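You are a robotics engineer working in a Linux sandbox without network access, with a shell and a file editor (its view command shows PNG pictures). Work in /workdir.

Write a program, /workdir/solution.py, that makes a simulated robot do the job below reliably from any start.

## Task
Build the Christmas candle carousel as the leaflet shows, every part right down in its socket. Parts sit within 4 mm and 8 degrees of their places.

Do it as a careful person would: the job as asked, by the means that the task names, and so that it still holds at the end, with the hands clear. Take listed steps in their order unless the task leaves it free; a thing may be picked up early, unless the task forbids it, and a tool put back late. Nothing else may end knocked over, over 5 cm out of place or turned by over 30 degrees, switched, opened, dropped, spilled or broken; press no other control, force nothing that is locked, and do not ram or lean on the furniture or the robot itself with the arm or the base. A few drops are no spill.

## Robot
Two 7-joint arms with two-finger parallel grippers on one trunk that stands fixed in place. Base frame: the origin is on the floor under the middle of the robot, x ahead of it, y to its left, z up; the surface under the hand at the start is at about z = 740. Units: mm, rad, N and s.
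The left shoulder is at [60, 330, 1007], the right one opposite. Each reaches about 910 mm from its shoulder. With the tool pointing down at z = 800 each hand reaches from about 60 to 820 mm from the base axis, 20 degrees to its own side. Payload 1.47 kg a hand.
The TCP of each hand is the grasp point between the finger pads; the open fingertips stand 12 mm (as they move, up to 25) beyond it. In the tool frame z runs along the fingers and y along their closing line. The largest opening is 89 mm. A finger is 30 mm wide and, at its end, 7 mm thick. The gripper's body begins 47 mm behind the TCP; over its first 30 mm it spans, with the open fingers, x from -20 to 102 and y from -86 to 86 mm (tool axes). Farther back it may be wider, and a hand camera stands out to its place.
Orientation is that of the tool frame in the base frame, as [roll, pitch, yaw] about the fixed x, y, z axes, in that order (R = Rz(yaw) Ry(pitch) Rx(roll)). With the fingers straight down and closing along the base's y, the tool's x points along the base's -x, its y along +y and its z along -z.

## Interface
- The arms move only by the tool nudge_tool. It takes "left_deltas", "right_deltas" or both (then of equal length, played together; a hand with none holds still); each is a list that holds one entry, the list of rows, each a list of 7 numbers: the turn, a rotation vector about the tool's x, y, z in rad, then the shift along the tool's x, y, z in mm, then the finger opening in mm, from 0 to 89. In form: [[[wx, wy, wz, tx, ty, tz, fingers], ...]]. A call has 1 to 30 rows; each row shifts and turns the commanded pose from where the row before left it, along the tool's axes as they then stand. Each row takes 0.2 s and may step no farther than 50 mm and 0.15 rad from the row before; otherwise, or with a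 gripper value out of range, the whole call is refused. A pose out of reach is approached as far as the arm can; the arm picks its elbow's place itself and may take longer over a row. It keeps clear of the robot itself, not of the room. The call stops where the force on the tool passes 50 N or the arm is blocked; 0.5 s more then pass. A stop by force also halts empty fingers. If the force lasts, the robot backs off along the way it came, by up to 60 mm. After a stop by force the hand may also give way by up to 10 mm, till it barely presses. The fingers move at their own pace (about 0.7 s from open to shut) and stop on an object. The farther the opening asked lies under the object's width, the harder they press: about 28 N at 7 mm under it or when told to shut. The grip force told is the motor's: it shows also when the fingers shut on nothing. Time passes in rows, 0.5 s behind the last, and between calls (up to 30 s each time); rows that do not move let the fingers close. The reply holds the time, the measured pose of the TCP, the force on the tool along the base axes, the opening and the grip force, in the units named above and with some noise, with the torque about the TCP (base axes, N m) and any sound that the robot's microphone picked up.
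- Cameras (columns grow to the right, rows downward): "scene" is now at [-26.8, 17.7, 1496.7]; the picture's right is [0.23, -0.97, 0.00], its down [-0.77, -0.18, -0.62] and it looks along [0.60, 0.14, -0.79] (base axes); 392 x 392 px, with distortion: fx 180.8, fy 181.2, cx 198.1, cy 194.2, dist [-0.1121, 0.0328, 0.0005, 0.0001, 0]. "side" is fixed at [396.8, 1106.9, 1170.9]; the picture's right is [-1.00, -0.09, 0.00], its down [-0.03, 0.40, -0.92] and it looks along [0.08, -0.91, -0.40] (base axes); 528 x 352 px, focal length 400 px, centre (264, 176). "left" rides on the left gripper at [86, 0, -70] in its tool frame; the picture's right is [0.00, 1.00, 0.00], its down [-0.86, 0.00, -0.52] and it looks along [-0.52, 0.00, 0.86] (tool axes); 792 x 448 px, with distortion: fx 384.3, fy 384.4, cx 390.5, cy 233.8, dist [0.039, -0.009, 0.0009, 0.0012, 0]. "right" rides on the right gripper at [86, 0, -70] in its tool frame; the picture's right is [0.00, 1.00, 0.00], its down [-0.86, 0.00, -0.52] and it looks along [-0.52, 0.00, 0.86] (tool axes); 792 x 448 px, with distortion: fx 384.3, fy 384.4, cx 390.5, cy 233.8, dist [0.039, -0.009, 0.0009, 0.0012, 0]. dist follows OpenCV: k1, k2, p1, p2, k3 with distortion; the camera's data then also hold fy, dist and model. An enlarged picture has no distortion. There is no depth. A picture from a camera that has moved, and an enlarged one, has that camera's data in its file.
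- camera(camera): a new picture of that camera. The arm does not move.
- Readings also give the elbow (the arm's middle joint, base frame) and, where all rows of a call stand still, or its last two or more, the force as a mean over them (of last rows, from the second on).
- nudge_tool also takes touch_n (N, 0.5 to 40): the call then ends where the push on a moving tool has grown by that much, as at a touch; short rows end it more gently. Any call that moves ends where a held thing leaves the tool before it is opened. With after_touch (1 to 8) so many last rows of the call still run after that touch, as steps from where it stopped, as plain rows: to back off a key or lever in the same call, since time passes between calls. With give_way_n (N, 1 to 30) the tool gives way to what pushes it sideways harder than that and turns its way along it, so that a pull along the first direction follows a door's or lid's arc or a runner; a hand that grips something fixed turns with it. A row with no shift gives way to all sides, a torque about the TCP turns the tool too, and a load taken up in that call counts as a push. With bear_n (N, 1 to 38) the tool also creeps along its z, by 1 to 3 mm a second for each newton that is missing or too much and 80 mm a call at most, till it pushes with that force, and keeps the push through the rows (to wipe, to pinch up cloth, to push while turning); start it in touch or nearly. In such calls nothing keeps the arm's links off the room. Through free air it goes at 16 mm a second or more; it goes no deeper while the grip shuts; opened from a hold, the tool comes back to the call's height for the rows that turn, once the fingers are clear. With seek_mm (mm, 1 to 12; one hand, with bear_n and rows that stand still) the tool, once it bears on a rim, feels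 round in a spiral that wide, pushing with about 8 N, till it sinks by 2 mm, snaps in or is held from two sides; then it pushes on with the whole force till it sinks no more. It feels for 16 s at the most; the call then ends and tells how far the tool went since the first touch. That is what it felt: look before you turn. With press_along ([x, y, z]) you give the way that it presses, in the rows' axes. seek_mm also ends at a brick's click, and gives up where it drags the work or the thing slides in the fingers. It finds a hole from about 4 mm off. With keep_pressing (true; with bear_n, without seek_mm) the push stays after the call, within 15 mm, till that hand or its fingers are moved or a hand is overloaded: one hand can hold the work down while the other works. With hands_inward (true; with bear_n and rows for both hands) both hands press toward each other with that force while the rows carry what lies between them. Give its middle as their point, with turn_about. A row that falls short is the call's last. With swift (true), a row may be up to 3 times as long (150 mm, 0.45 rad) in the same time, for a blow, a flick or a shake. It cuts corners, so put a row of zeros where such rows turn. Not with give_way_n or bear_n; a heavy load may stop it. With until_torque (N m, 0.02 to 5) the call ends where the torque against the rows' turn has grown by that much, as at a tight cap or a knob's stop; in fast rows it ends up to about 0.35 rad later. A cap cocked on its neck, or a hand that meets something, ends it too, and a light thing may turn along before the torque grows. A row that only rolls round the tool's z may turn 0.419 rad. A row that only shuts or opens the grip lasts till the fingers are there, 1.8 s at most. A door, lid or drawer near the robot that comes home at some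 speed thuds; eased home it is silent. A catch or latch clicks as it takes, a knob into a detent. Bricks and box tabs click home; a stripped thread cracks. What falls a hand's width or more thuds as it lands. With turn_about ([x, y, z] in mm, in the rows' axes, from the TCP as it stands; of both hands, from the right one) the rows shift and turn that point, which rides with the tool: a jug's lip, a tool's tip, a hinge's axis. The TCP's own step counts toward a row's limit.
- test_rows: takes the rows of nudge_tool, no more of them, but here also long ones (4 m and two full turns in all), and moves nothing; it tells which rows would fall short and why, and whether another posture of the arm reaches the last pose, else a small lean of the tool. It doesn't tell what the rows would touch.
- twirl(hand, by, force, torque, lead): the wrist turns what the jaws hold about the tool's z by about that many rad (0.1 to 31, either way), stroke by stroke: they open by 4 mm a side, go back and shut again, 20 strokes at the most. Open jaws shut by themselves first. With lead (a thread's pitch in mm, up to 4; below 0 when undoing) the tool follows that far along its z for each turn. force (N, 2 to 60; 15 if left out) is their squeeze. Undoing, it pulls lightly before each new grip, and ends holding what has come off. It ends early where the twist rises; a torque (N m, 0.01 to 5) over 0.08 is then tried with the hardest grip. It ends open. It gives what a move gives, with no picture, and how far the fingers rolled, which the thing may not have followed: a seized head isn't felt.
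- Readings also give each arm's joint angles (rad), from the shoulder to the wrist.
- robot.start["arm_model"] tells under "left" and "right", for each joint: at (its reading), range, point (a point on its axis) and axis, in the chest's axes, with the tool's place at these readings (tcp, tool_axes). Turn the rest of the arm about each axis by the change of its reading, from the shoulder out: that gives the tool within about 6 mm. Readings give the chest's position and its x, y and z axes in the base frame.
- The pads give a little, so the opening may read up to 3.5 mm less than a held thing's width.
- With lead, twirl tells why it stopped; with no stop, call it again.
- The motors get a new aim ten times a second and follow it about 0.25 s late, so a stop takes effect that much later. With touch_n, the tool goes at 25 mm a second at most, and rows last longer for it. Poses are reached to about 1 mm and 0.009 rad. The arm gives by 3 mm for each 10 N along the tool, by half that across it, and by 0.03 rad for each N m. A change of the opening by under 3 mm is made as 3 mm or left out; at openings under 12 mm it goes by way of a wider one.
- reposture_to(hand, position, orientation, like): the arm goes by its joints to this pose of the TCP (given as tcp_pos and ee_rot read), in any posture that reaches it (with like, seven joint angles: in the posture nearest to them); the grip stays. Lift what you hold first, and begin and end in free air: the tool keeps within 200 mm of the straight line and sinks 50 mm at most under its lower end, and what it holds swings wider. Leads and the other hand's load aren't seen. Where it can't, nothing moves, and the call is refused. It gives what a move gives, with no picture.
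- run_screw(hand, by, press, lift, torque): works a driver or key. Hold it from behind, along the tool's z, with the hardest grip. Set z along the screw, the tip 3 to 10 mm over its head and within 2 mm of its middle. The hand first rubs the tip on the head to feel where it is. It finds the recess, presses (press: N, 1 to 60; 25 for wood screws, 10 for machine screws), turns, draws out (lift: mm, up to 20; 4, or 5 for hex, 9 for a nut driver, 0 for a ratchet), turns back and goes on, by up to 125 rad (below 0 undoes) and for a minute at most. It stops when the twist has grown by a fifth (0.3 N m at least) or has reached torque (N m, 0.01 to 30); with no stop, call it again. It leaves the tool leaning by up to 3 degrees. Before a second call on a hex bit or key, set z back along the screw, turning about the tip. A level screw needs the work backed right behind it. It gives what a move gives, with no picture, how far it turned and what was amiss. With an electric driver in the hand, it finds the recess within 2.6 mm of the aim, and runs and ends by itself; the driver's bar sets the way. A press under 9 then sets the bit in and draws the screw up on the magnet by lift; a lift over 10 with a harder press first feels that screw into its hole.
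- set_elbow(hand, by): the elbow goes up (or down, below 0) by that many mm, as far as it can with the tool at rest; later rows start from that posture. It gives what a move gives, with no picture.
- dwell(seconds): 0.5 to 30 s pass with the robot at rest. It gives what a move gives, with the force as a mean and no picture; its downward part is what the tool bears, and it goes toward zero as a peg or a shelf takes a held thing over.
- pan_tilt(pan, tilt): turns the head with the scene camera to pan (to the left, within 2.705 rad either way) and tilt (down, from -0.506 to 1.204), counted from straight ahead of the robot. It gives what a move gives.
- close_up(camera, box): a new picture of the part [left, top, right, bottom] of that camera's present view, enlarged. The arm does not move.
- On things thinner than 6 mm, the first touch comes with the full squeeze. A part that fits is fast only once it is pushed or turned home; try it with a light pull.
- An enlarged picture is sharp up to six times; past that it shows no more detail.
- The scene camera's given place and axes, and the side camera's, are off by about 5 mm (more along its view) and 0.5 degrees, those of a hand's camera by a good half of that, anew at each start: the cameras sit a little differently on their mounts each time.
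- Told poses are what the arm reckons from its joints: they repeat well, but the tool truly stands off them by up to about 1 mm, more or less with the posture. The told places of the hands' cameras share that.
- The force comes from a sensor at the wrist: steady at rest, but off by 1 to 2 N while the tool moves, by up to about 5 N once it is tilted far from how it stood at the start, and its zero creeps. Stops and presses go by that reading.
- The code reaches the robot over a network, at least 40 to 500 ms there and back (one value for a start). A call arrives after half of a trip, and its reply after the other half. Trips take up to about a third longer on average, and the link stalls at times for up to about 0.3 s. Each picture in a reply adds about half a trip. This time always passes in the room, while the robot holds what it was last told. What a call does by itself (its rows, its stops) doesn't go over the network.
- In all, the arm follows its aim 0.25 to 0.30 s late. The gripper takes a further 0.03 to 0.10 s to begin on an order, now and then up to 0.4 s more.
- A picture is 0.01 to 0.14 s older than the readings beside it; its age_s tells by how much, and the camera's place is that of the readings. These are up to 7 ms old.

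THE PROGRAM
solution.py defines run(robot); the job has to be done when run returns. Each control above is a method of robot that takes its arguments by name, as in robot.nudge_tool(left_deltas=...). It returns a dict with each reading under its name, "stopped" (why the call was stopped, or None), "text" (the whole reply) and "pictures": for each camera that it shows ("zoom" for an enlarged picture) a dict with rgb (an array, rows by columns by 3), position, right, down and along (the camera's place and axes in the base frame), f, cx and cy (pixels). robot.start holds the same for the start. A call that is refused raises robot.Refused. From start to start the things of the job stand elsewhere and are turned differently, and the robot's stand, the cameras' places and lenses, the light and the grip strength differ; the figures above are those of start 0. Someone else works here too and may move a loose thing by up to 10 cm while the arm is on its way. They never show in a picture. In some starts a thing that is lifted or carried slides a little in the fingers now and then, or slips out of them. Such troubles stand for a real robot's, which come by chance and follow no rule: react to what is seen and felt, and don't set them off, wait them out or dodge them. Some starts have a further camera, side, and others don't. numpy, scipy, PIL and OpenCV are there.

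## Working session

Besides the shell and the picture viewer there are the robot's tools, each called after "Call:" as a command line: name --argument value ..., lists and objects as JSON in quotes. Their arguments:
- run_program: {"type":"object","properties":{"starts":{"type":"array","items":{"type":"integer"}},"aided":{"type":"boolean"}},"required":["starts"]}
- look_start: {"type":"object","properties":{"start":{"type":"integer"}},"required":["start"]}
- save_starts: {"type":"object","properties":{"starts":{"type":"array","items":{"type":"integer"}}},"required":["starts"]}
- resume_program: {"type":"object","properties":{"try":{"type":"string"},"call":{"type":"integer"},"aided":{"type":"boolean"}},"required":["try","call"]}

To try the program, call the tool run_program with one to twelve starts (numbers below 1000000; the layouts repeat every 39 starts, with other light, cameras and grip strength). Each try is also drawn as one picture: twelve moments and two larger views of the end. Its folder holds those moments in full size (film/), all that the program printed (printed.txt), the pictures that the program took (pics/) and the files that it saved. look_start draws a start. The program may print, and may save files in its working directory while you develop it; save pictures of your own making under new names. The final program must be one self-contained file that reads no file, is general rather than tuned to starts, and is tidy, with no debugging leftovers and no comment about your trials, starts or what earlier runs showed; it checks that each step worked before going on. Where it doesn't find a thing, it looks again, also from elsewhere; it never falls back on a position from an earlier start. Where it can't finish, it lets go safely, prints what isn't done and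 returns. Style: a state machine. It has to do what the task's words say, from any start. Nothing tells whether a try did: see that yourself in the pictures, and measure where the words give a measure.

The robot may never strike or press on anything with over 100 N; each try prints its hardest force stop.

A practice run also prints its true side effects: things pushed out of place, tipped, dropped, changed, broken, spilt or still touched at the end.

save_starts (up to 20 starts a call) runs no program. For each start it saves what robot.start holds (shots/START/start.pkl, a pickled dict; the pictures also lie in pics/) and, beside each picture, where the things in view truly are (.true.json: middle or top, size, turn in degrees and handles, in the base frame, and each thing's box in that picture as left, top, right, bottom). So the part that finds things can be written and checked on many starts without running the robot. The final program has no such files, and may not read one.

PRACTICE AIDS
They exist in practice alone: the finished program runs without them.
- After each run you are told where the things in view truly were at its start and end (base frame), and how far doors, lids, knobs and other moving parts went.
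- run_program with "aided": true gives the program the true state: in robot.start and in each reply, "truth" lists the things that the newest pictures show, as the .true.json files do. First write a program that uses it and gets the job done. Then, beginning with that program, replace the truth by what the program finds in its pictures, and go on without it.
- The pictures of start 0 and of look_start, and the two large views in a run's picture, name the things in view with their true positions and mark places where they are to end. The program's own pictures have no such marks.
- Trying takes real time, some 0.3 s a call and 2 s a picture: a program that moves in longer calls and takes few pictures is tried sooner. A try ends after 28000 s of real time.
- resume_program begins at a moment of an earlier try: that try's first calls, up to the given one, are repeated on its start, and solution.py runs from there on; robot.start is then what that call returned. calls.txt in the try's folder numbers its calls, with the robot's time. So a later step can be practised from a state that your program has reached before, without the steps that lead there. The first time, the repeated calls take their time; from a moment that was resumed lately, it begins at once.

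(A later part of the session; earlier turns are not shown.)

```bash
cd /workdir; cat src/b_models.py
```

```text
# ---------------------------------------------------------------- the parts (mm, in their own axes)

TABLE, WOOD, RED, BROWN, BRASS, WHITE, FIR, DARK = range(8)

SOCKET_RADIUS, CUP_RADIUS, RING_RADIUS, HOLE_RADIUS = 69.0, 85.0, 31.0, 21.0
BLADE = frame((0, 0, 5.75), rot(X * np.radians(28)))


def square(x, y, half):
    return [(x - half, y - half), (x + half, y - half), (x + half, y + half), (x - half, y + half)]


def base_mesh():
    socket = [(11, 20), (11, 32.7), (10, 33.7), (4.15, 33.7), (4.15, 21)]
    cup = [(13.5, 20), (13.5, 20.7), (9.9, 20.7), (9.9, 36), (8.25, 36), (7.6, 35), (7.6, 21)]
    return Mesh(lathe([(0, 0), (100, 0), (100, 16.8), (97, 20), (0, 20)], BROWN, n=64),
                lathe([(8, 20), (8, 42), (4.2, 42), (2.6, 40), (2.6, 21)], BRASS, n=24),
                *[lathe(socket, RED, at, n=24) for at in ring_of(SOCKET_RADIUS, 4, PI / 4)],
                *[lathe(cup, BRASS, at, n=24) for at in ring_of(CUP_RADIUS, 4)])


def turntable_mesh():
    ring = [(14.05, 30), (14.05, 36.4), (12.4, 36.4), (12.0, 35.6), (12.0, 30)]
    return Mesh(lathe([(0, 0), (1.7, 0), (2.4, 0.8), (2.4, 24)], BRASS, n=12),
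                lathe([(0, 24), (48, 24), (48, 29.2), (47.2, 30), (0, 30)], WHITE, n=48),
                lathe([(6.9, 30), (6.9, 58.5), (5, 60.7), (0, 60.7)], WOOD, n=24),
                lathe([(2.35, 60.7), (2.35, 184.2), (1.6, 185), (0, 185)], BRASS, n=16),
                *[lathe(ring, RED, at) for at in ring_of(RING_RADIUS, 3)])


def tree_mesh():
    crown = [(8.8, 10.3), (13.45, 13.2), (13.45, 17.1), (9.8, 25.5), (11.45, 26.3), (11.45, 30.3),
             (8, 39), (9, 41.3), (9, 43.7), (0.75, 59), (0, 59)]
    return Mesh(lathe([(0, 0), (11.1, 0), (11.1, 8.3), (8.8, 10.3)], WOOD, n=24), lathe(crown, FIR, n=24))


def post_mesh():
    half = [(0, 0), (2.8, 0), (4, 1.2), (4, 12), (8, 12), (8, 20), (5.5, 24.2), (7.85, 29), (5.9, 34.5),
            (6.95, 50), (7.35, 67)]
    return Mesh(lathe(half + [(r, 134 - z) for r, z in half[-2::-1]], WOOD, n=20))


def cross_mesh():
    def boss(hole, radius, at=(0, 0)):
        return lathe([(hole, 12), (hole, 0), (radius, 0), (radius, 12), (hole, 12)], RED, at, n=24)

    arms = [block((11, 60), (-8, 8), (0.1, 11.9), RED, flat(0, 0, 0, PI / 4 + k * PI / 2)) for k in range(4)]
    return Mesh(boss(2.8, 15), *arms, *[boss(4.35, 12.5, at) for at in ring_of(SOCKET_RADIUS, 4, PI / 4)])


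def candle_mesh():
    return Mesh(lathe([(0, 0), (6, 0), (6.9, 1), (6.9, 66.9), (4, 70), (0, 70)], RED, n=20),
                lathe([(0.6, 70), (0.6, 77), (0, 77)], WHITE, n=6))


def hub_mesh():
    holes = [patch(square(HOLE_RADIUS, 0, 3.12), 20.02, DARK, flat(0, 0, 0, k * PI / 3)) for k in range(6)]
    return Mesh(lathe([(0, 0), (28, 0), (28, 20), (0, 20)], WOOD, n=48), *holes)


def vane_mesh():
    half = [(30, 11.05), (84.4, 22), (91.4, 21.1), (96.7, 17.3), (99.45, 12.4), (100.15, 7.5)]
    return Mesh(block((-3.03, 3.03), (-3.03, 3.03), (-13.5, 0), WOOD),
                block((-3.65, 33.8), (-3.95, 3.95), (0, 11.65), WOOD),
                prism([(x, -y) for x, y in half] + half[::-1], -0.95, 0.95, WOOD, BLADE),
                patch([(80.1, -17), (87.1, -18), (87.1, 18), (80.1, 17)], 0.98, RED, BLADE))


def post_rack_mesh():
    return Mesh(block((-90.3, 90.3), (-42.7, 42.7), (0, 18), WOOD))


def vane_rack_mesh():
    return Mesh(block((-90.4, 90.4), (-25.4, 25.4), (0, 22), WOOD))


def stand_mesh():
    return Mesh(block((-37.7, 37.7), (-37.7, 37.7), (0, 24), WOOD))


def leaflet_mesh():
    board = frame((0, 0, 1), rot(-Y * np.radians(60)))
    return Mesh(block((0, 193), (-210, 210), (0, 2), WHITE), block((0, 297), (-210, 210), (-3, 1), WHITE, board))


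def fingertip(gap):
    """How far the fingertips stand beyond the TCP at this opening."""
    return float(np.sqrt(54.9 ** 2 - (gap / 2 - 9) ** 2)) - 29.9


def finger_boxes(gap):
    """One finger's pad, blade, backing, pivot and link, then the other's, as (x, y, z) spans in the tool frame."""
    tip, inner = fingertip(gap) - 0.4, gap / 2
    one = [((-14.3, 14.3), (inner, inner + 2), (tip - 37, tip - 1.2)),
           ((-15, 15), (inner + 2, inner + 7.1), (tip - 37, tip)),
           ((-10, 10), (inner + 7.1, inner + 13.3), (tip - 37, tip - 12.3)),
           ((-15, 15), (inner, inner + 22), (tip - 56, tip - 35)),
           ((-15, 15), (inner, 55 + 0.36 * gap), (-75, tip - 54))]
    return one + [(xs, (-ys[1], -ys[0]), zs) for xs, ys, zs in one]


def finger_mesh(gap, grow=0.0, pieces=5):
    return Mesh(*[block(*np.add(spans, (-grow, grow)), DARK)
                  for k, spans in enumerate(finger_boxes(gap)) if k % 5 < pieces])


class Kind:
    """A kind of thing: its shape, how many there are, and the ways in which it may stand or lie.

    period is the turn about its own z that leaves it the same (0 if any does). Each rest is a
    rotation and the height at which the thing is best seen from above when it rests so.
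    """

    def __init__(self, name, mesh, count, period, rests, slots=()):
        self.name, self.mesh, self.count, self.period, self.slots = name, mesh, count, period, slots
        self.rests = [(self.resting(Rotation.from_euler('xyz', (roll, pitch, 0), degrees=True).as_matrix()), height)
                      for roll, pitch, height in rests]

    def resting(self, R):
        return frame((0, 0, -np.min(self.mesh.V @ R[2])), R)


TREE = Kind('tree', tree_mesh(), 3, 0, [(0, 0, 20), (0, 99, 15)])
POST = Kind('post', post_mesh(), 4, 0, [(0, 90, 10)])
CANDLE = Kind('candle', candle_mesh(), 4, 0, [(0, 0, 20), (0, 90, 10)])
VANE = Kind('vane', vane_mesh(), 6, 2 * PI, [(-30, 10, 10), (152, 0, 10)])
CROSS = Kind('cross', cross_mesh(), 1, PI / 2, [(0, 0, 10)])
HUB = Kind('hub', hub_mesh(), 1, PI / 3, [(0, 0, 20)])
TURNTABLE = Kind('turntable', turntable_mesh(), 1, 2 * PI / 3, [(0, 0, 30), (0, 26.6, 25), (0, 106.4, 40)])
BASE = Kind('base', base_mesh(), 1, PI / 2, [(0, 0, 20)])
POST_RACK = Kind('post rack', post_rack_mesh(), 1, PI, [(0, 0, 20)],
                 [(kind, frame((x, y, z))) for kind, z in ((POST, 7), (CANDLE, 5))
                  for x in (-69, -23, 23, 69) for y in (-24, 24)])
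VANE_RACK = Kind('vane rack', vane_rack_mesh(), 1, PI, [(0, 0, 20)],
                 [(VANE, flat(x, 18 * side, 22.2, side * PI / 2)) for x in (-64, 0, 64) for side in (-1, 1)])
STAND = Kind('stand', stand_mesh(), 1, PI / 2, [(0, 0, 20)])
LEAFLET = Kind('leaflet', leaflet_mesh(), 1, 2 * PI, [(0, 0, 0)])


class Seats:
    """Where a kind of part goes: the kind that holds it, the poses in that one's axes, and how deep it goes in."""

    def __init__(self, holder, poses, depth):
        self.holder, self.poses, self.depth = holder, poses, depth


SEATS = {
    TURNTABLE: Seats(BASE, [frame((0, 0, 18))], 24),
    TREE: Seats(TURNTABLE, [frame((*at, 30)) for at in ring_of(RING_RADIUS, 3)], 6.4),
    POST: Seats(BASE, [frame((*at, 21.7)) for at in ring_of(SOCKET_RADIUS, 4, PI / 4)], 12),
    CROSS: Seats(BASE, [frame((0, 0, 143.7))], 59.3),
    CANDLE: Seats(BASE, [frame((*at, 21)) for at in ring_of(CUP_RADIUS, 4)], 15),
    HUB: Seats(TURNTABLE, [frame((0, 0, 173))], 12),
    VANE: Seats(HUB, [flat(0, 0, 0, k * PI / 3) @ frame((HOLE_RADIUS, 0, 20.1)) for k in range(6)], 13.5)}
```

```bash
cd /workdir; cat src/c_fit.py
```

```text
# ---------------------------------------------------------------- pictures and edge fitting

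# Colours against the table's green: the logarithms of red / green, blue / green and brightness.
SWATCHES = np.array([
    (TABLE, 0, 0, 0), (TABLE, 0, 0, 0.3), (TABLE, -0.02, -0.03, -0.5), (TABLE, 0, -0.05, -1),
    (WOOD, 0.35, -0.11, 0.5), (WOOD, 0.4, -0.2, 0.1), (WOOD, 0.38, -0.24, -0.4),
    (RED, 0.8, 0.16, 0), (RED, 1.2, 0.15, -0.6), (RED, 0.6, 0.15, 0.2), (RED, 0.9, 0.1, -1),
    (BROWN, 0.62, -0.22, -0.15), (BROWN, 0.55, -0.1, 0.05), (BROWN, 0.68, -0.25, -0.8),
    (BRASS, 0.42, -0.9, 0), (BRASS, 0.38, -0.6, 0.3), (BRASS, 0.4, -0.7, -0.7),
    (WHITE, 0.24, 0.13, 0.6), (WHITE, 0.24, 0.13, 0.1),
    (FIR, -0.42, -0.37, -0.45), (FIR, -0.3, -0.3, -0.9),
    (DARK, 0.22, 0.14, -1.2), (DARK, 0.22, 0.14, -0.6)])


class Camera:
    """What has been learnt about a hand camera: how it sits on its mount and how it sees the table."""

    def __init__(self):
        self.correction = np.eye(4)
        self.greens = []

    def note_green(self, rgb):
        red, green, blue = np.log(rgb[::8, ::8].reshape(-1, 3) + 4.0).T
        table = (green - (red + blue) / 2 > 0.1) & (green > max(np.median(green) - 0.5, 3.5)) & (green > red - 0.02)
        if table.mean() > 0.15:
            self.greens.append([np.median(c[table]) for c in (red, green, blue)])

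    def materials(self, rgb):
        """The likeliest material at each pixel."""
        level = np.log(cv2.GaussianBlur(rgb.astype(np.float32), (0, 0), 0.8) + 4) - np.median(self.greens, 0)
        colour = level @ np.array([[1, 0, 0], [-1, -1, 0.3], [0, 1, 0]])
        swatches = SWATCHES[:, 1:] * [1, 1, 0.3]
        return SWATCHES[np.argmax(colour @ swatches.T - 0.5 * np.sum(swatches ** 2, 1), -1), 0].astype(np.uint8)


class View:
    """An undistorted picture from a hand camera, with the poses of the camera and the fingers."""

    def __init__(self, picture, told, camera, tool, gap):
        self.rgb = np.ascontiguousarray(picture['rgb'])
        self.f = picture['f']
        self.centre = np.array([picture['cx'], picture['cy']]) - 0.5
        self.size = np.array(self.rgb.shape[1::-1])
        self.told, self.camera, self.tool, self.gap = told, camera, tool, gap
        self.screens = [(finger_mesh(gap, 0.6), tool)]
        self.blurs = {}

    @property
    def T(self):
        return self.told @ self.camera.correction

    def materials(self):
        return self.camera.materials(self.rgb)

    def cover(self, bodies):
        """The pixels in which these bodies show."""
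        mask = np.zeros(self.rgb.shape[:2], np.uint8)
        for mesh, pose in bodies:
            for piece in mesh.pieces:
                seen = apply(inv(self.T) @ pose, piece)
                if seen[:, 2].max() > 20:
                    seen[:, 2] = np.maximum(seen[:, 2], 10)
                    cv2.fillConvexPoly(mask, cv2.convexHull(np.round(self.pixels(seen)).astype(np.int32)), 1)
        return mask > 0

    def pixels(self, seen):
        return self.f * seen[..., :2] / np.maximum(seen[..., 2:], 1.0) + self.centre

    def project(self, points):
        return self.pixels(apply(inv(self.T), points))

    def inside(self, uv, border=0):
        return np.all((uv >= border) & (uv <= self.size - 1 - border), axis=-1)

    def on_level(self, uv, z):
        """Where the rays of these pixels meet the level z."""
        xy = (np.asarray(uv, float) - self.centre) / self.f
        ray = np.concatenate([xy, np.ones_like(xy[..., :1])], -1) @ self.T[:3, :3].T
        return self.T[:3, 3] + ray * (z - self.T[2, 3]) / np.minimum(ray[..., 2:], -0.02)

    def scale_at(self, point):
        """Pixels to the millimetre."""
        return self.f / max(apply(inv(self.T), point)[2], 20.0)

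    def sample(self, uv, blur):
        if blur not in self.blurs:
            smooth = cv2.GaussianBlur(self.rgb.astype(np.float32), (0, 0), blur)
            self.blurs[blur] = np.sqrt(smooth / (smooth.mean() + 1) + 0.05)
        return np.stack([ndimage.map_coordinates(self.blurs[blur][..., k], [uv[..., 1], uv[..., 0]],
                                                 order=1, mode='nearest') for k in range(3)], -1)

    def hidden(self, seen, bodies):
        """Which of these points, in camera axes, lie behind one of the bodies (mesh, pose)."""
        out = np.zeros(len(seen), bool)
        ray = seen[:, :2] / seen[:, 2:]
        for mesh, pose in bodies if len(seen) else ():
            T = inv(self.T) @ pose
            middle = apply(T, mesh.middle)
            if np.linalg.norm(np.cross(unit(seen), middle), axis=1).min() > mesh.radius:
                continue
            corners = apply(T, mesh.V)[mesh.F]
            normal = mesh.normal @ T[:3, :3].T
            level = np.sum(normal * corners[:, 0], 1)
            front = (level < 0) & (corners[..., 2].min(1) > 5)
            corners, normal, level = corners[front], normal[front], level[front]
            shape = corners[..., :2] / corners[..., 2:]
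            low, high = shape.min(1), shape.max(1)
            i, k = np.nonzero((ray[:, None, 0] >= low[:, 0]) & (ray[:, None, 0] <= high[:, 0])
                              & (ray[:, None, 1] >= low[:, 1]) & (ray[:, None, 1] <= high[:, 1]))
            d = shape[k] - ray[i, None]
            e = np.roll(d, -1, axis=1)
            within = np.all(d[..., 0] * e[..., 1] - d[..., 1] * e[..., 0] <= 0, axis=1)
            toward = np.sum(normal[k] * seen[i], 1)
            before = (toward - level[k] < -0.25)
            out[i[within & before]] = True
        return out


def contour(view, mesh, pose, others=(), count=500):
    """Visible points of the mesh's outline and creases: edge, place along it, point and direction."""
    T = inv(view.T) @ pose
    eye = inv(T)[:3, 3]
    front = np.sum(mesh.normal * (eye - mesh.V[mesh.F[:, 0]]), 1) > 0
    one, two = front[mesh.sides[:, 0]], front[mesh.sides[:, 1]]
    edges = np.nonzero((one != two) | (mesh.crease & one))[0]
    ends = view.pixels(apply(T, mesh.V[mesh.E[edges]]))
    length = np.minimum(np.linalg.norm(ends[:, 1] - ends[:, 0], axis=1), 3000) + 1e-9
    run = np.cumsum(length)
    marks = np.arange(1.0, run[-1], max(run[-1] / (2 * count), 3.0))
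    k = np.searchsorted(run, marks)
    edge, along = edges[k], 1 - (run[k] - marks) / length[k]
    a, b = mesh.V[mesh.E[edge, 0]], mesh.V[mesh.E[edge, 1]]
    points = a + (b - a) * along[:, None]
    seen = apply(T, points)
    keep = np.nonzero((seen[:, 2] > 20) & view.inside(view.pixels(seen), 4))[0]
    keep = keep[~view.hidden(seen[keep], [(mesh, pose), *others, *view.screens])]
    return edge[keep], along[keep], points[keep], unit(b - a)[keep]


def edge_normals(view, pose, points, directions):
    uv = view.project(apply(pose, points))
    tangent = unit(view.project(apply(pose, points + 0.1 * directions)) - uv)
    return uv, np.c_[-tangent[:, 1], tangent[:, 0]]


def find_edges(view, uv, normal, reach):
    """The offset of the likeliest picture edge along each normal, and how clear it is (0 to 1)."""
    pitch = max(0.5, reach / 14)
    blur = 1.0 if reach < 8 else 1.6
    offsets = np.arange(-np.ceil(reach / pitch) - 2, np.ceil(reach / pitch) + 2.5) * pitch
    tangent = np.c_[normal[:, 1], -normal[:, 0]]
    line = uv[:, None] + offsets[:, None] * normal[:, None]
    colour = sum(view.sample(line + side * tangent[:, None], blur) for side in (-1.5, 0, 1.5)) / 3
    slope = np.linalg.norm(colour[:, 2:] - colour[:, :-2], axis=2) / (2 * pitch)
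    left, mid, right = slope[:, :-2], slope[:, 1:-1], slope[:, 2:]
    offsets = offsets[2:-2]
    merit = np.where((mid >= left) & (mid > right), np.sqrt(mid), 0) / (1 + 2 * (offsets / reach) ** 2)
    rows, best = np.arange(len(uv)), merit.argmax(1)
    a, b, c = left[rows, best], mid[rows, best], right[rows, best]
    found = offsets[best] + pitch * np.clip((a - c) / np.minimum(2 * (a - 2 * b + c), -1e-9), -0.5, 0.5)
    clear = np.clip((b - 0.006) / 0.02, 0, 1) * (merit[rows, best] > 0)
    return found, clear


def edge_misses(view, seen, normal, target):
    """By how many pixels each point misses its edge, and how that changes as the point moves."""
    depth = seen[:, 2:]
    slope = np.c_[normal, -np.sum(normal * seen[:, :2] / depth, 1)] * view.f / depth
    return np.sum(normal * (target - view.pixels(seen)), 1), slope


class Fit:
    """A fitted pose, the share of its outline's points that was found, and the edges that they met."""

    def __init__(self, pose, share=0.0, points=0, matches=()):
        self.pose, self.share, self.points, self.matches = pose, share, points, matches


def fit_pose(mesh, pose, views, spread, reach=3.0, others=(), pivot=None, expected=None):
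    """Moves the pose until the mesh's edges lie on the pictures' edges.

    spread holds how far the pose may lie from the expected one: three turns (rad) and three
    shifts (mm) of the pivot along the base axes. reach (mm) is how far edges are sought at first.
    """
    pivot = mesh.middle if pivot is None else pivot
    expected = pose if expected is None else expected
    prior = np.diag(1 / np.asarray(spread, float) ** 2)
    share, total, matches = 0.0, 0, []
    for width in (reach, reach * 0.7, reach * 0.45, reach * 0.25, reach * 0.12, 0, 0):
        matches = []
        for view in views:
            _, _, points, directions = contour(view, mesh, pose, others)
            if len(points):
                uv, normal = edge_normals(view, pose, points, directions)
                pixels = max(width * view.scale_at(apply(pose, pivot)), 2.5)
                found, clear = find_edges(view, uv, normal, pixels)
                matches.append((view, points, normal, uv + found[:, None] * normal, clear, pixels))
        if not matches:
            return Fit(pose)
        for _ in range(4):
            centre = apply(pose, pivot)
            information = prior.copy()
            pull = prior @ np.r_[rotvec(expected[:3, :3] @ pose[:3, :3].T), apply(expected, pivot) - centre]
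            good = total = 0
            for view, points, normal, target, clear, pixels in matches:
                world = apply(pose, points)
                miss, slope = edge_misses(view, apply(inv(view.T), world), normal, target)
                slope = slope @ view.T[:3, :3].T
                J = np.c_[np.cross(world - centre, slope), slope]
                scale = pixels / 3.5
                weight = clear / (1 + (miss / scale) ** 2) ** 2 / (2 * scale) ** 2
                information += J.T @ (J * weight[:, None])
                pull += J.T @ (miss * weight)
                good += np.sum((clear > 0.1) & (np.abs(miss) < max(1.4, 0.2 * view.scale_at(centre))))
                total += len(miss)
            step = np.linalg.solve(information, pull)
            pose = shifted(turned(pose, step[:3], centre), step[3:])
            share = good / total
    return Fit(pose, share, total, matches)


def slide_to_edges(view, mesh, pose, spread, reach, others=()):
    """Shifts the pose by up to reach mm across the picture, to where its outline meets most edges."""
    _, _, points, directions = contour(view, mesh, pose, others, count=200)
    if len(points) < 10:
        return pose
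    uv, normal = edge_normals(view, pose, points, directions)
    centre = apply(pose, points).mean(0)
    pixels = reach * view.scale_at(centre)
    pitch = max(1.0, pixels / 16)
    smooth = cv2.GaussianBlur(view.rgb.astype(np.float32), (0, 0), max(1.0, 0.6 * pitch))
    smooth = np.sqrt(smooth / (smooth.mean() + 1) + 0.05)
    gy, gx = np.gradient(smooth, axis=(0, 1))
    steps = np.arange(-np.ceil(pixels / pitch), np.ceil(pixels / pitch) + 1) * pitch
    grid = np.array(list(itertools.product(steps, steps)))
    u, v = np.moveaxis(np.clip(np.round(uv + grid[:, None]).astype(int), 0, view.size - 1), -1, 0)
    across = np.linalg.norm(gx[v, u] * normal[:, :1] + gy[v, u] * normal[:, 1:], axis=-1)
    along = np.linalg.norm(gx[v, u] * normal[:, 1:] - gy[v, u] * normal[:, :1], axis=-1)
    score = np.clip(across - along, 0, 0.05 / max(1.0, 0.6 * pitch)).mean(1)
    best = grid[np.argmax(score * (1 - 0.1 * np.sum(grid ** 2, 1) / pixels ** 2))]
    J = (view.project(centre + np.eye(3)) - view.project(centre)).T
    cover = np.diag(np.asarray(spread[3:], float) ** 2)
    return shifted(pose, cover @ J.T @ np.linalg.solve(J @ cover @ J.T + 0.25 * np.eye(2), best))
```

```bash
cd /workdir; cat src/d_arm.py
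```

```text
# ---------------------------------------------------------------- the arms

class Trouble(Exception):
    """A step did not go as planned."""


class Kinematics:
    """Forward and inverse kinematics of one arm, for many poses at once."""

    def __init__(self, model, chest):
        self.at = np.array(model['at'])
        self.limits = np.array(model['range'])
        self.points = apply(chest, model['point'])
        self.axes = unit(np.array(model['axis']) @ chest[:3, :3].T)
        self.tool = chest @ frame(model['tcp'], Rotation.from_matrix(np.transpose(model['tool_axes'])).as_matrix())
        self.shoulder = self.points[1]

    def forward(self, q):
        """Tool rotation and position, and each joint's point and axis."""
        R, p = np.tile(np.eye(3), (len(q), 1, 1)), np.zeros((len(q), 3))
        points, axes = [], []
        for k, (point, axis) in enumerate(zip(self.points, self.axes)):
            points.append(R @ point + p)
            axes.append(R @ axis)
            K = np.cross(np.eye(3), axis)
            a = (q[:, k] - self.at[k])[:, None, None]
            R = R @ (np.eye(3) + np.sin(a) * K + (1 - np.cos(a)) * (K @ K))
            p = points[-1] - R @ point
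        return R @ self.tool[:3, :3], R @ self.tool[:3, 3] + p, np.stack(points, 1), np.stack(axes, 1)

    def poses(self, q):
        R, p, _, _ = self.forward(q)
        out = np.tile(np.eye(4), (len(q), 1, 1))
        out[:, :3, :3], out[:, :3, 3] = R, p
        return out

    def strain(self, q):
        """How awkward each posture is: near a joint's limit, stretched, or with the wrist straight."""
        spare = np.minimum(q - self.limits[:, 0], self.limits[:, 1] - q)
        return (np.sum(np.maximum(0, 1 - spare / 0.5) ** 2, 1) + 4 * np.maximum(0, 1.2 - q[:, 3]) ** 2
                + 6 * np.maximum(0, 0.35 - np.abs(q[:, 5])) + 0.03 * q[:, 6] ** 2 + 0.1 * q[:, 4] ** 2)

    def seed(self, poses):
        """An elbow-up posture near each pose."""
        z = poses[:, :3, 2]
        out = poses[:, :3, 3] - 247 * z - self.shoulder
        azimuth = np.arctan2(out[:, 1], out[:, 0])
        q = np.tile([0, 0.4, 0, 1.6, 0, 1.2, 0], (len(poses), 1))
        q[:, 0] = azimuth * self.axes[0, 2]
        q[:, 5] -= 0.7 * (z[:, 0] * np.cos(azimuth) + z[:, 1] * np.sin(azimuth))
        R, _, _, axes = self.forward(q)
        x, wanted = R[:, :, 0], poses[:, :3, 0]
        q[:, 6] = np.arctan2(np.sum(np.cross(x, wanted) * axes[:, 6], 1), np.sum(x * wanted, 1))
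        return q

    def solve(self, poses, start=None, rounds=22):
        """Joint angles for the poses, and for each whether it is reached with room to spare."""
        poses = np.asarray(poses)
        q = self.seed(poses) if start is None else np.array(start, float)
        low, high = self.limits[:, 0] + 0.1, self.limits[:, 1] - 0.1
        low[3] = 0.56
        for k in range(rounds + 1):
            R, p, points, axes = self.forward(q)
            miss = np.c_[(poses[:, :3, 3] - p) / 300, rotvec(poses[:, :3, :3] @ R.transpose(0, 2, 1))]
            if k == rounds:
                break
            J = np.concatenate([np.cross(axes, p[:, None] - points) / 300, axes], 2).transpose(0, 2, 1)
            back = J.transpose(0, 2, 1) @ np.linalg.inv(J @ J.transpose(0, 2, 1) + 0.001 * np.eye(6))
            ease = -q * [0, 0, 0.5, 0, 0.1, 0, 0] * (k < rounds - 5)
            step = ease + (back @ (miss - (J @ ease[..., None])[..., 0])[..., None])[..., 0]
            q = np.clip(q + step / np.maximum(1, np.abs(step).max(1, keepdims=True) / 0.4), low, high)
        return q, np.linalg.norm(miss, axis=1) < 0.004


class Arm:
    """One arm with its gripper and camera."""

    def __init__(self, robot, side, readings):
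        self.robot, self.side, self.readings = robot, side, readings
        start = robot.start
        chest = frame(start['chest position'], np.transpose(start['chest axes']))
        self.kinematics = Kinematics(start['arm_model'][side], chest)
        self.lens = start['pictures'][side]
        self.told_mount = inv(self.pose) @ camera_pose(self.lens)
        self.camera = Camera()
        self.aim = self.pose
        self.opening = float(self.reading('finger_gap'))

    def reading(self, name):
        return self.readings[f'{self.side}_{name}']

    @property
    def pose(self):
        return frame(self.reading('tcp_pos'), Rotation.from_euler('xyz', self.reading('ee_rot')).as_matrix())

    @property
    def joints(self):
        return np.array(self.reading('joint angles'))

    @property
    def force(self):
        return np.array(self.reading('force'))

    @property
    def gap(self):
        return self.reading('finger_gap')

    @property
    def mount(self):
        return self.told_mount @ self.camera.correction

    def take(self, reply):
        self.readings.update(reply)
        return reply['stopped']

    def off(self, pose):
        """How far the tool stands from a pose, in mm and rad."""
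        error = inv(self.pose) @ pose
        return norm(error[:3, 3]), norm(rotvec(error[:3, :3]))

    def move(self, *poses, step=40.0, turn=0.12, opening=None, still=0, **options):
        """Goes through the poses on straight lines. Returns why it was stopped, or None."""
        if opening is not None:
            self.opening = float(np.clip(opening, 0, 89))
        rows = []
        for pose in poses:
            way = pose[:3, 3] - self.aim[:3, 3]
            twist = rotvec(self.aim[:3, :3].T @ pose[:3, :3])
            n = max(1, int(np.ceil(max(norm(way) / step, norm(twist) / turn))))
            for k in range(n):
                R = self.aim[:3, :3] @ rot(twist * k / n)
                rows.append([*(twist / n), *(R.T @ way / n), self.opening])
            self.aim = pose
        rows += [[0, 0, 0, 0, 0, 0, self.opening]] * still
        stopped = None
        while rows and not stopped:
            chunk, rows = np.array(rows[:30], float).tolist(), rows[30:]
            stopped = self.take(self.robot.nudge_tool(**{self.side + '_deltas': [chunk]}, **options))
        distance, angle = self.off(self.aim)
        if stopped or distance > 2.5 or angle > 0.03:
            self.aim = self.pose
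        return stopped

    def grip(self, opening, still=2):
        return self.move(opening=opening, still=still)

    def reposture(self, pose, joints):
        self.take(self.robot.reposture_to(hand=self.side, position=pose[:3, 3].tolist(),
                                          orientation=Rotation.from_matrix(pose[:3, :3]).as_euler('xyz').tolist(),
                                          like=[float(a) for a in joints]))
        self.aim = pose if self.off(pose)[0] < 2.5 else self.pose

    def rest(self):
        self.take(self.robot.dwell(seconds=0.5))

    def photo(self, points=None, border=12):
        """A picture from the hand camera, enlarged on these points."""
        height, width = self.lens['rgb'].shape[:2]
        low, high = np.zeros(2), np.array([width, height], float)
        if points is not None:
            seen = apply(inv(self.pose @ self.mount), points)
            uv = self.lens['f'] * seen[:, :2] / np.maximum(seen[:, 2:], 20) + [self.lens['cx'], self.lens['cy']]
            a, b = np.clip(uv.min(0) - border, low, high), np.clip(uv.max(0) + border, low, high)
            half = high / 2 * max(((b - a) / high).max(), 0.18)
            middle = np.clip((a + b) / 2, half, high - half)
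            low, high = middle - half, middle + half
        picture = self.robot.close_up(camera=self.side, box=[int(round(c)) for c in (*low, *high)])['pictures']['zoom']
        return View(picture, camera_pose(picture), self.camera, self.pose, self.gap)


def camera_pose(picture):
    axes = np.transpose([picture['right'], picture['down'], picture['along']])
    return frame(picture['position'], Rotation.from_matrix(axes).as_matrix())


def tool_axes(azimuth, lean=0.0, roll=0.0):
    """Fingers down with the camera toward the azimuth, then leaning so that they point that way."""
    return rot(Z * azimuth) @ rot(-Y * lean) @ rot(X * roll) @ np.diag([1.0, -1.0, -1.0])
```

```bash
cd /workdir; cat src/e_find.py
```

```text
# ---------------------------------------------------------------- finding things on the table

TABLE_Z = 740.0
ON_TABLE = (0.01, 0.01, 1.0, 20.0, 20.0, 1.0)


class Chart:
    """The views laid over one another as seen from above, at any height over the table."""

    CELL = 2.5
    CORNER = np.array([100.0, -800.0])
    SHAPE = (720, 440)

    def __init__(self, views, known=(), table=None):
        self.views = views
        self.pictures = [view.materials.copy() for view in views]
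        self.levels = {}
        self.off_table = np.zeros(self.SHAPE, bool)
        if table is not None:
            corners = np.round((table - self.CORNER) / self.CELL).astype(np.int32)
            self.off_table = cv2.polylines(cv2.fillConvexPoly(np.ones(self.SHAPE), corners, 0), [corners], True, 0, 16) > 0
        for view, picture in zip(views, self.pictures):
            picture[view.cover(view.screens)] = 255
        self.leave_out(known)

    def leave_out(self, bodies):
        for view, picture in zip(self.views, self.pictures):
            picture[view.cover(bodies)] = 255
        self.levels.clear()

    def place(self, cells):
        return self.CORNER + self.CELL * np.asarray(cells, float)

    def warp(self, view, picture, height):
        to_world = np.array([[self.CELL, 0, self.CORNER[0]], [0, self.CELL, self.CORNER[1]],
                             [0, 0, TABLE_Z + height], [0, 0, 1]])
        K = np.array([[view.f, 0, view.centre[0]], [0, view.f, view.centre[1]], [0, 0, 1]])
        H = K @ inv(view.T)[:3] @ to_world
        flat_view = cv2.warpPerspective(picture, H, self.SHAPE[::-1], flags=cv2.INTER_NEAREST | cv2.WARP_INVERSE_MAP,
                                        borderValue=255)
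        rows, columns = np.ogrid[:self.SHAPE[0], :self.SHAPE[1]]
        flat_view[H[2, 0] * columns + H[2, 1] * rows + H[2, 2] < 20] = 255
        return flat_view

    def level(self, height):
        """For each material, the share of the views that show it in each cell."""
        if height not in self.levels:
            stack = np.array([self.warp(v, p, height) for v, p in zip(self.views, self.pictures)])
            stack[:, self.off_table] = 255
            seen = np.maximum(np.sum(stack != 255, 0), 1)
            self.levels[height] = [(np.sum(stack == m, 0) / seen).astype(np.float32) for m in range(DARK)]
        return self.levels[height]

    def table(self):
        """The table top's outline."""
        green = cv2.morphologyEx((self.level(0)[TABLE] > 0.6).astype(np.uint8), cv2.MORPH_OPEN, np.ones((7, 7)))
        outlines, _ = cv2.findContours(green, cv2.RETR_EXTERNAL, cv2.CHAIN_APPROX_SIMPLE)
        largest = max(map(cv2.contourArea, outlines))
        corners = np.vstack([o[:, 0] for o in outlines if cv2.contourArea(o) > 0.03 * largest])
        return cv2.convexHull(self.place(corners).astype(np.float32))[:, 0]

    def matches(self, mesh, rest, height, period, count):
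        """The best places (score, pose) for a mesh that rests so, judged at this height."""
        points, face = mesh.surface(1.5)
        points, material = apply(rest, points), mesh.material[face]
        order = np.argsort(points[:, 2])
        order = order[points[order, 2] < height + 25]
        points, material = points[order], material[order]
        middle = (points.max(0) + points.min(0)) / 2 * [1, 1, 0]
        extent = np.linalg.norm((points - middle)[:, :2], axis=1).max()
        half = int(extent / self.CELL) + 5
        shares = self.level(height)
        best, best_yaw = np.full(self.SHAPE, -1, np.float32), np.zeros(self.SHAPE, np.float32)
        for yaw in np.linspace(0, period, int(period * extent / 9) + 1, endpoint=False):
            cells = np.round(((points - middle) @ rot(Z * yaw).T)[:, :2] / self.CELL).astype(int) + half
            plan = np.zeros((2 * half + 1,) * 2, np.uint8)
            plan[cells[:, 1], cells[:, 0]] = material
            rim = (cv2.dilate(plan, np.ones((7, 7))) > 0) & (cv2.dilate(plan, np.ones((3, 3))) == 0)
            areas = np.bincount(plan.ravel(), minlength=DARK)[:DARK] * (np.arange(DARK) != TABLE)
            weights = np.sqrt(areas) / np.sqrt(areas).sum()
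            score = 0
            for m in np.nonzero(areas > 0.03 * areas.sum())[0]:
                kernel = (plan == m) * weights[m] / areas[m] - (m == areas.argmax()) * 0.7 * rim / rim.sum()
                score = score + cv2.filter2D(shares[m], -1, kernel.astype(np.float32))
            best_yaw[score > best] = yaw
            best = np.maximum(best, score)
        found = []
        for _ in range(count):
            row, column = np.unravel_index(best.argmax(), self.SHAPE)
            pose = flat(*self.place((column, row)), TABLE_Z, best_yaw[row, column]) @ frame(-middle) @ rest
            found.append((float(best[row, column]), pose))
            cv2.circle(best, (int(column), int(row)), 7, -1, -1)
        return found

    def best_lean(self, pose):
        """A leaning turntable turned and shifted to where its disc and its shaft show in their colours."""
        points, face = TURNTABLE.mesh.surface(6)
        material = TURNTABLE.mesh.material[face]
        points, material = points[material != RED], material[material != RED]
        weight = 1 / np.bincount(material)[material]
        disc = apply(pose, (0, 0, 27))
        poses = np.array([shifted(turned(pose, Z * yaw, disc), (x, y, 0)) for yaw in np.arange(0, 2 * PI, 0.07)
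                          for x in range(-6, 7, 3) for y in range(-6, 7, 3)])
        world = points @ poses[:, :3, :3].transpose(0, 2, 1) + poses[:, None, :3, 3]
        score = np.zeros(len(poses))
        for view, picture in zip(self.views, self.pictures):
            if view.inside(view.project(disc)):
                u, v = np.moveaxis(np.clip(np.round(view.project(world)).astype(int), 0, view.size - 1), -1, 0)
                score += (picture[v, u] == material) @ weight
        return poses[score.argmax()]


def likeness(mesh, pose, views, others=()):
    """The share of the mesh's visible surface that shows in its own colours, and how much of it is seen."""
    points, face = mesh.surface(3 if mesh.radius < 100 else 6)
    points, normals, material = apply(pose, points), mesh.normal[face] @ pose[:3, :3].T, mesh.material[face]
    agree, total = 0, 0
    for view in views:
        seen = apply(inv(view.T), points)
        facing = np.sum(normals * unit(view.T[:3, 3] - points), 1) > 0.4
        k = np.nonzero(facing & (material != DARK) & (seen[:, 2] > 20) & view.inside(view.pixels(seen)))[0]
        k = k[~view.hidden(seen[k], [(mesh, pose), *others, *view.screens])]
        u, v = np.round(view.pixels(seen[k])).astype(int).T
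        agree, total = agree + np.sum(view.materials[v, u] == material[k]), total + len(k)
    return agree / max(total, 1), total / len(points)


def sighting(view, mesh, pose, others, reach):
    """The mesh's edges in a view whose camera may still be off, or None if it does not show well."""
    start = slide_to_edges(view, mesh, pose, (0, 0, 0, 20, 20, 1), reach, others)
    fit = fit_pose(mesh, start, [view], (0.02, 0.02, 0.05, reach, reach, 4), 0.4 * reach, others)
    return fit.matches[0] if fit.share > 0.65 and fit.points > 50 else None


def finger_sighting(view):
    bare = copy.copy(view)
    bare.screens = [block_behind_fingers(view)]
    match = sighting(bare, finger_mesh(view.gap, pieces=3), view.tool, [], 5)
    return match and (view, *match[1:])


def block_behind_fingers(view):
    tip = fingertip(view.gap)
    return Mesh(block((-16, 16), (-70, 70), (tip - 45, tip - 28), DARK)), view.tool


def adjust_cameras(bodies, views):
    """Corrects the cameras' mounts so that all views agree on the fingers and on the bodies (mesh, pose).

    Each view may itself be off a little, as the told poses are. Returns the bodies' poses.
    """
    spread = []

    def unknown(turn, shift):
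        spread.append(np.r_[np.broadcast_to(turn, 3), np.broadcast_to(shift, 3)])
        return len(spread) - 1

    starts = [frame((*pose[:2, 3], TABLE_Z), rot(swing(pose[:3, 2], Z)) @ pose[:3, :3]) for _, pose in bodies]
    of_body = [unknown((0.003, 0.003, 1), (30, 30, 0.3)) for _ in bodies]
    of_camera = {view.camera: unknown(0.006, 2.5) for view in views}
    of_fingers = {view.camera: unknown(0.004, 0.25) for view in views}
    sightings = []
    for view in views:
        c, j = of_camera[view.camera], unknown(0.001, 0.5)
        sightings.append((finger_sighting(view), view.tool, of_fingers[view.camera], unknown(1e-4, 0.1), c))
        for k, (mesh, pose) in enumerate(bodies):
            sightings.append((sighting(view, mesh, pose, bodies[:k] + bodies[k + 1:], 10), starts[k], of_body[k], j, c))
    spread = np.array(spread)
    x = np.zeros_like(spread)

    def motion(k):
        return frame(x[k, 3:], rot(x[k, :3]))

    for scale in (20, 10, 5, 2, 1, 0.7, 0.7, 0.7):
        information, pull = np.diag(1 / spread.ravel() ** 2), -(x / spread ** 2).ravel()
        for match, start, k, j, c in sightings:
            if match:
                view, points, normal, target, clear, _ = match
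                T = inv(view.told @ motion(j) @ motion(c)) @ start @ motion(k)
                seen = apply(T, points)
                miss, slope = edge_misses(view, seen, normal, target)
                of_eye = -np.c_[np.cross(seen, slope), slope]
                J = np.c_[np.cross(points, slope @ T[:3, :3]), slope @ T[:3, :3], of_eye, of_eye]
                weight = clear / (1 + (miss / scale) ** 2) ** 2 / 2
                columns = (6 * np.array([[k], [j], [c]]) + np.arange(6)).ravel()
                information[np.ix_(columns, columns)] += J.T @ (J * weight[:, None])
                pull[columns] += J.T @ (miss * weight)
        x += np.linalg.solve(information, pull).reshape(-1, 6)
    for camera, c in of_camera.items():
        camera.correction = motion(c)
    return [start @ motion(k) for start, k in zip(starts, of_body)]


def edge_strength(view, mesh, pose, others):
    _, _, points, directions = contour(view, mesh, pose, others, count=200)
    if len(points) == 0:
        return 0.0
    uv, normal = edge_normals(view, pose, points, directions)
    step = max(1.0, 0.8 * view.scale_at(pose[:3, 3]))
    change = view.sample(uv + step * normal, round(step)) - view.sample(uv - step * normal, round(step))
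    return np.minimum(np.linalg.norm(change, axis=1), 0.15).mean()


def best_spin(kind, pose, views, others):
    """The pose turned about its own axis to where its rings or holes meet the pictures' edges."""
    poses = [pose @ flat(0, 0, 0, a) for a in np.arange(-kind.period / 2, kind.period / 2, 0.085)]
    return max(poses, key=lambda T: sum(edge_strength(view, kind.mesh, T, others) for view in views))


def locate(kind, pose, views, others, spread, reach):
    """Fits a thing near this pose in the views that show it best. Returns the fit and its likeness."""
    amounts = [likeness(kind.mesh, pose, [view], others)[1] for view in views]
    best = [views[k] for k in np.argsort(amounts)[::-1][:3] if amounts[k] > max(0.4 * max(amounts), 0.02)]
    if not best:
        return Fit(pose), 0.0
    start = slide_to_edges(best[0], kind.mesh, pose, spread, reach, others)
    if kind in (HUB, TURNTABLE):
        start = fit_pose(kind.mesh, start, best, spread, 4, others, expected=pose).pose
        start = pose = best_spin(kind, start, best, others)
    fit = fit_pose(kind.mesh, start, best, spread, 0.6 * reach + 1, others, expected=pose)
    return fit, likeness(kind.mesh, fit.pose, best, others)[0]


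class Thing:
    def __init__(self, kind, pose):
        self.kind, self.pose = kind, pose
        self.seat = None

    @property
    def body(self):
        return self.kind.mesh, self.pose

    @property
    def middle(self):
        return apply(self.pose, self.kind.mesh.middle)

    def points(self, spacing=4):
        return apply(self.pose, self.kind.mesh.surface(spacing)[0])


class Scene:
    """Everything that is known to stand on the table."""

    KINDS = (LEAFLET, BASE, TURNTABLE, CROSS, POST_RACK, VANE_RACK, POST, CANDLE, STAND, VANE, HUB, TREE)

    def __init__(self):
        self.things = []
        self.table = None

    def all(self, kind):
        return [thing for thing in self.things if thing.kind is kind]

    def one(self, kind):
        return next(iter(self.all(kind)), None)

    def missing(self):
        return [kind for kind in self.KINDS if len(self.all(kind)) < kind.count]

    def bodies(self, *without):
        return [thing.body for thing in self.things if thing not in without]

    def cloud(self, *without):
        return np.vstack([np.zeros((1, 3))] + [thing.points(12 if thing.kind is LEAFLET else 4)
                                               for thing in self.things if thing not in without])

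    def on_table(self, point):
        """How far this point lies inside the table's outline."""
        return cv2.pointPolygonTest(self.table, (float(point[0]), float(point[1])), True)

    def is_new(self, kind, pose):
        middle = apply(pose, kind.mesh.middle)
        return self.on_table(middle) > -5 and all(norm(thing.middle - middle) > 12 for thing in self.things)

    def search(self, views, kinds=KINDS):
        """Adds the missing things of these kinds that the views show."""
        chart = Chart(views, self.bodies(), self.table)
        for kind in kinds:
            slots = [rack.pose @ slot for rack in self.things for held, slot in rack.kind.slots if held is kind]
            self.take_best(kind, slots, views, chart, (0.03, 0.03, 0.03, 2, 2, 1), 3)
            for rest, height in kind.rests:
                wanted = kind.count - len(self.all(kind))
                if wanted:
                    upright = rest[2, 2] > 0.999
                    matches = chart.matches(kind.mesh, rest, height, kind.period if upright else 2 * PI, wanted + 2)
                    poses = [pose for score, pose in matches if score > 0.3]
                    if kind is TURNTABLE and not upright:
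                        poses = [chart.best_lean(pose) for pose in poses[:2]]
                    if kind is LEAFLET:
                        poses = [pose if pose[0, 0] > 0 else pose @ flat(193, 0, 0, PI) for pose in poses]
                    loose = kind is TURNTABLE or not upright
                    self.take_best(kind, poses, views, chart, (0.06, 0.06, 0.3, 8, 8, 2) if loose else ON_TABLE,
                                   25 if kind is LEAFLET else 8)

    def take_best(self, kind, poses, views, chart, spread, reach):
        found = []
        for pose in poses:
            if self.is_new(kind, pose) and likeness(kind.mesh, pose, views, self.bodies())[0] > 0.35:
                fit, alike = locate(kind, pose, views, self.bodies(), spread, reach)
                DBG and print('   ', kind.name, fit.pose[:3, 3].round(1), round(fit.share, 2), round(alike, 2), fit.points)
                if fit.share > 0.5 and alike > 0.65 and fit.points > 15:
                    found.append((fit.share + alike, fit.pose))
        for _, pose in sorted(found, key=lambda entry: -entry[0]):
            if kind in self.missing() and self.is_new(kind, pose):
                self.things.append(Thing(kind, pose))
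                chart.leave_out([(kind.mesh, pose)])
```

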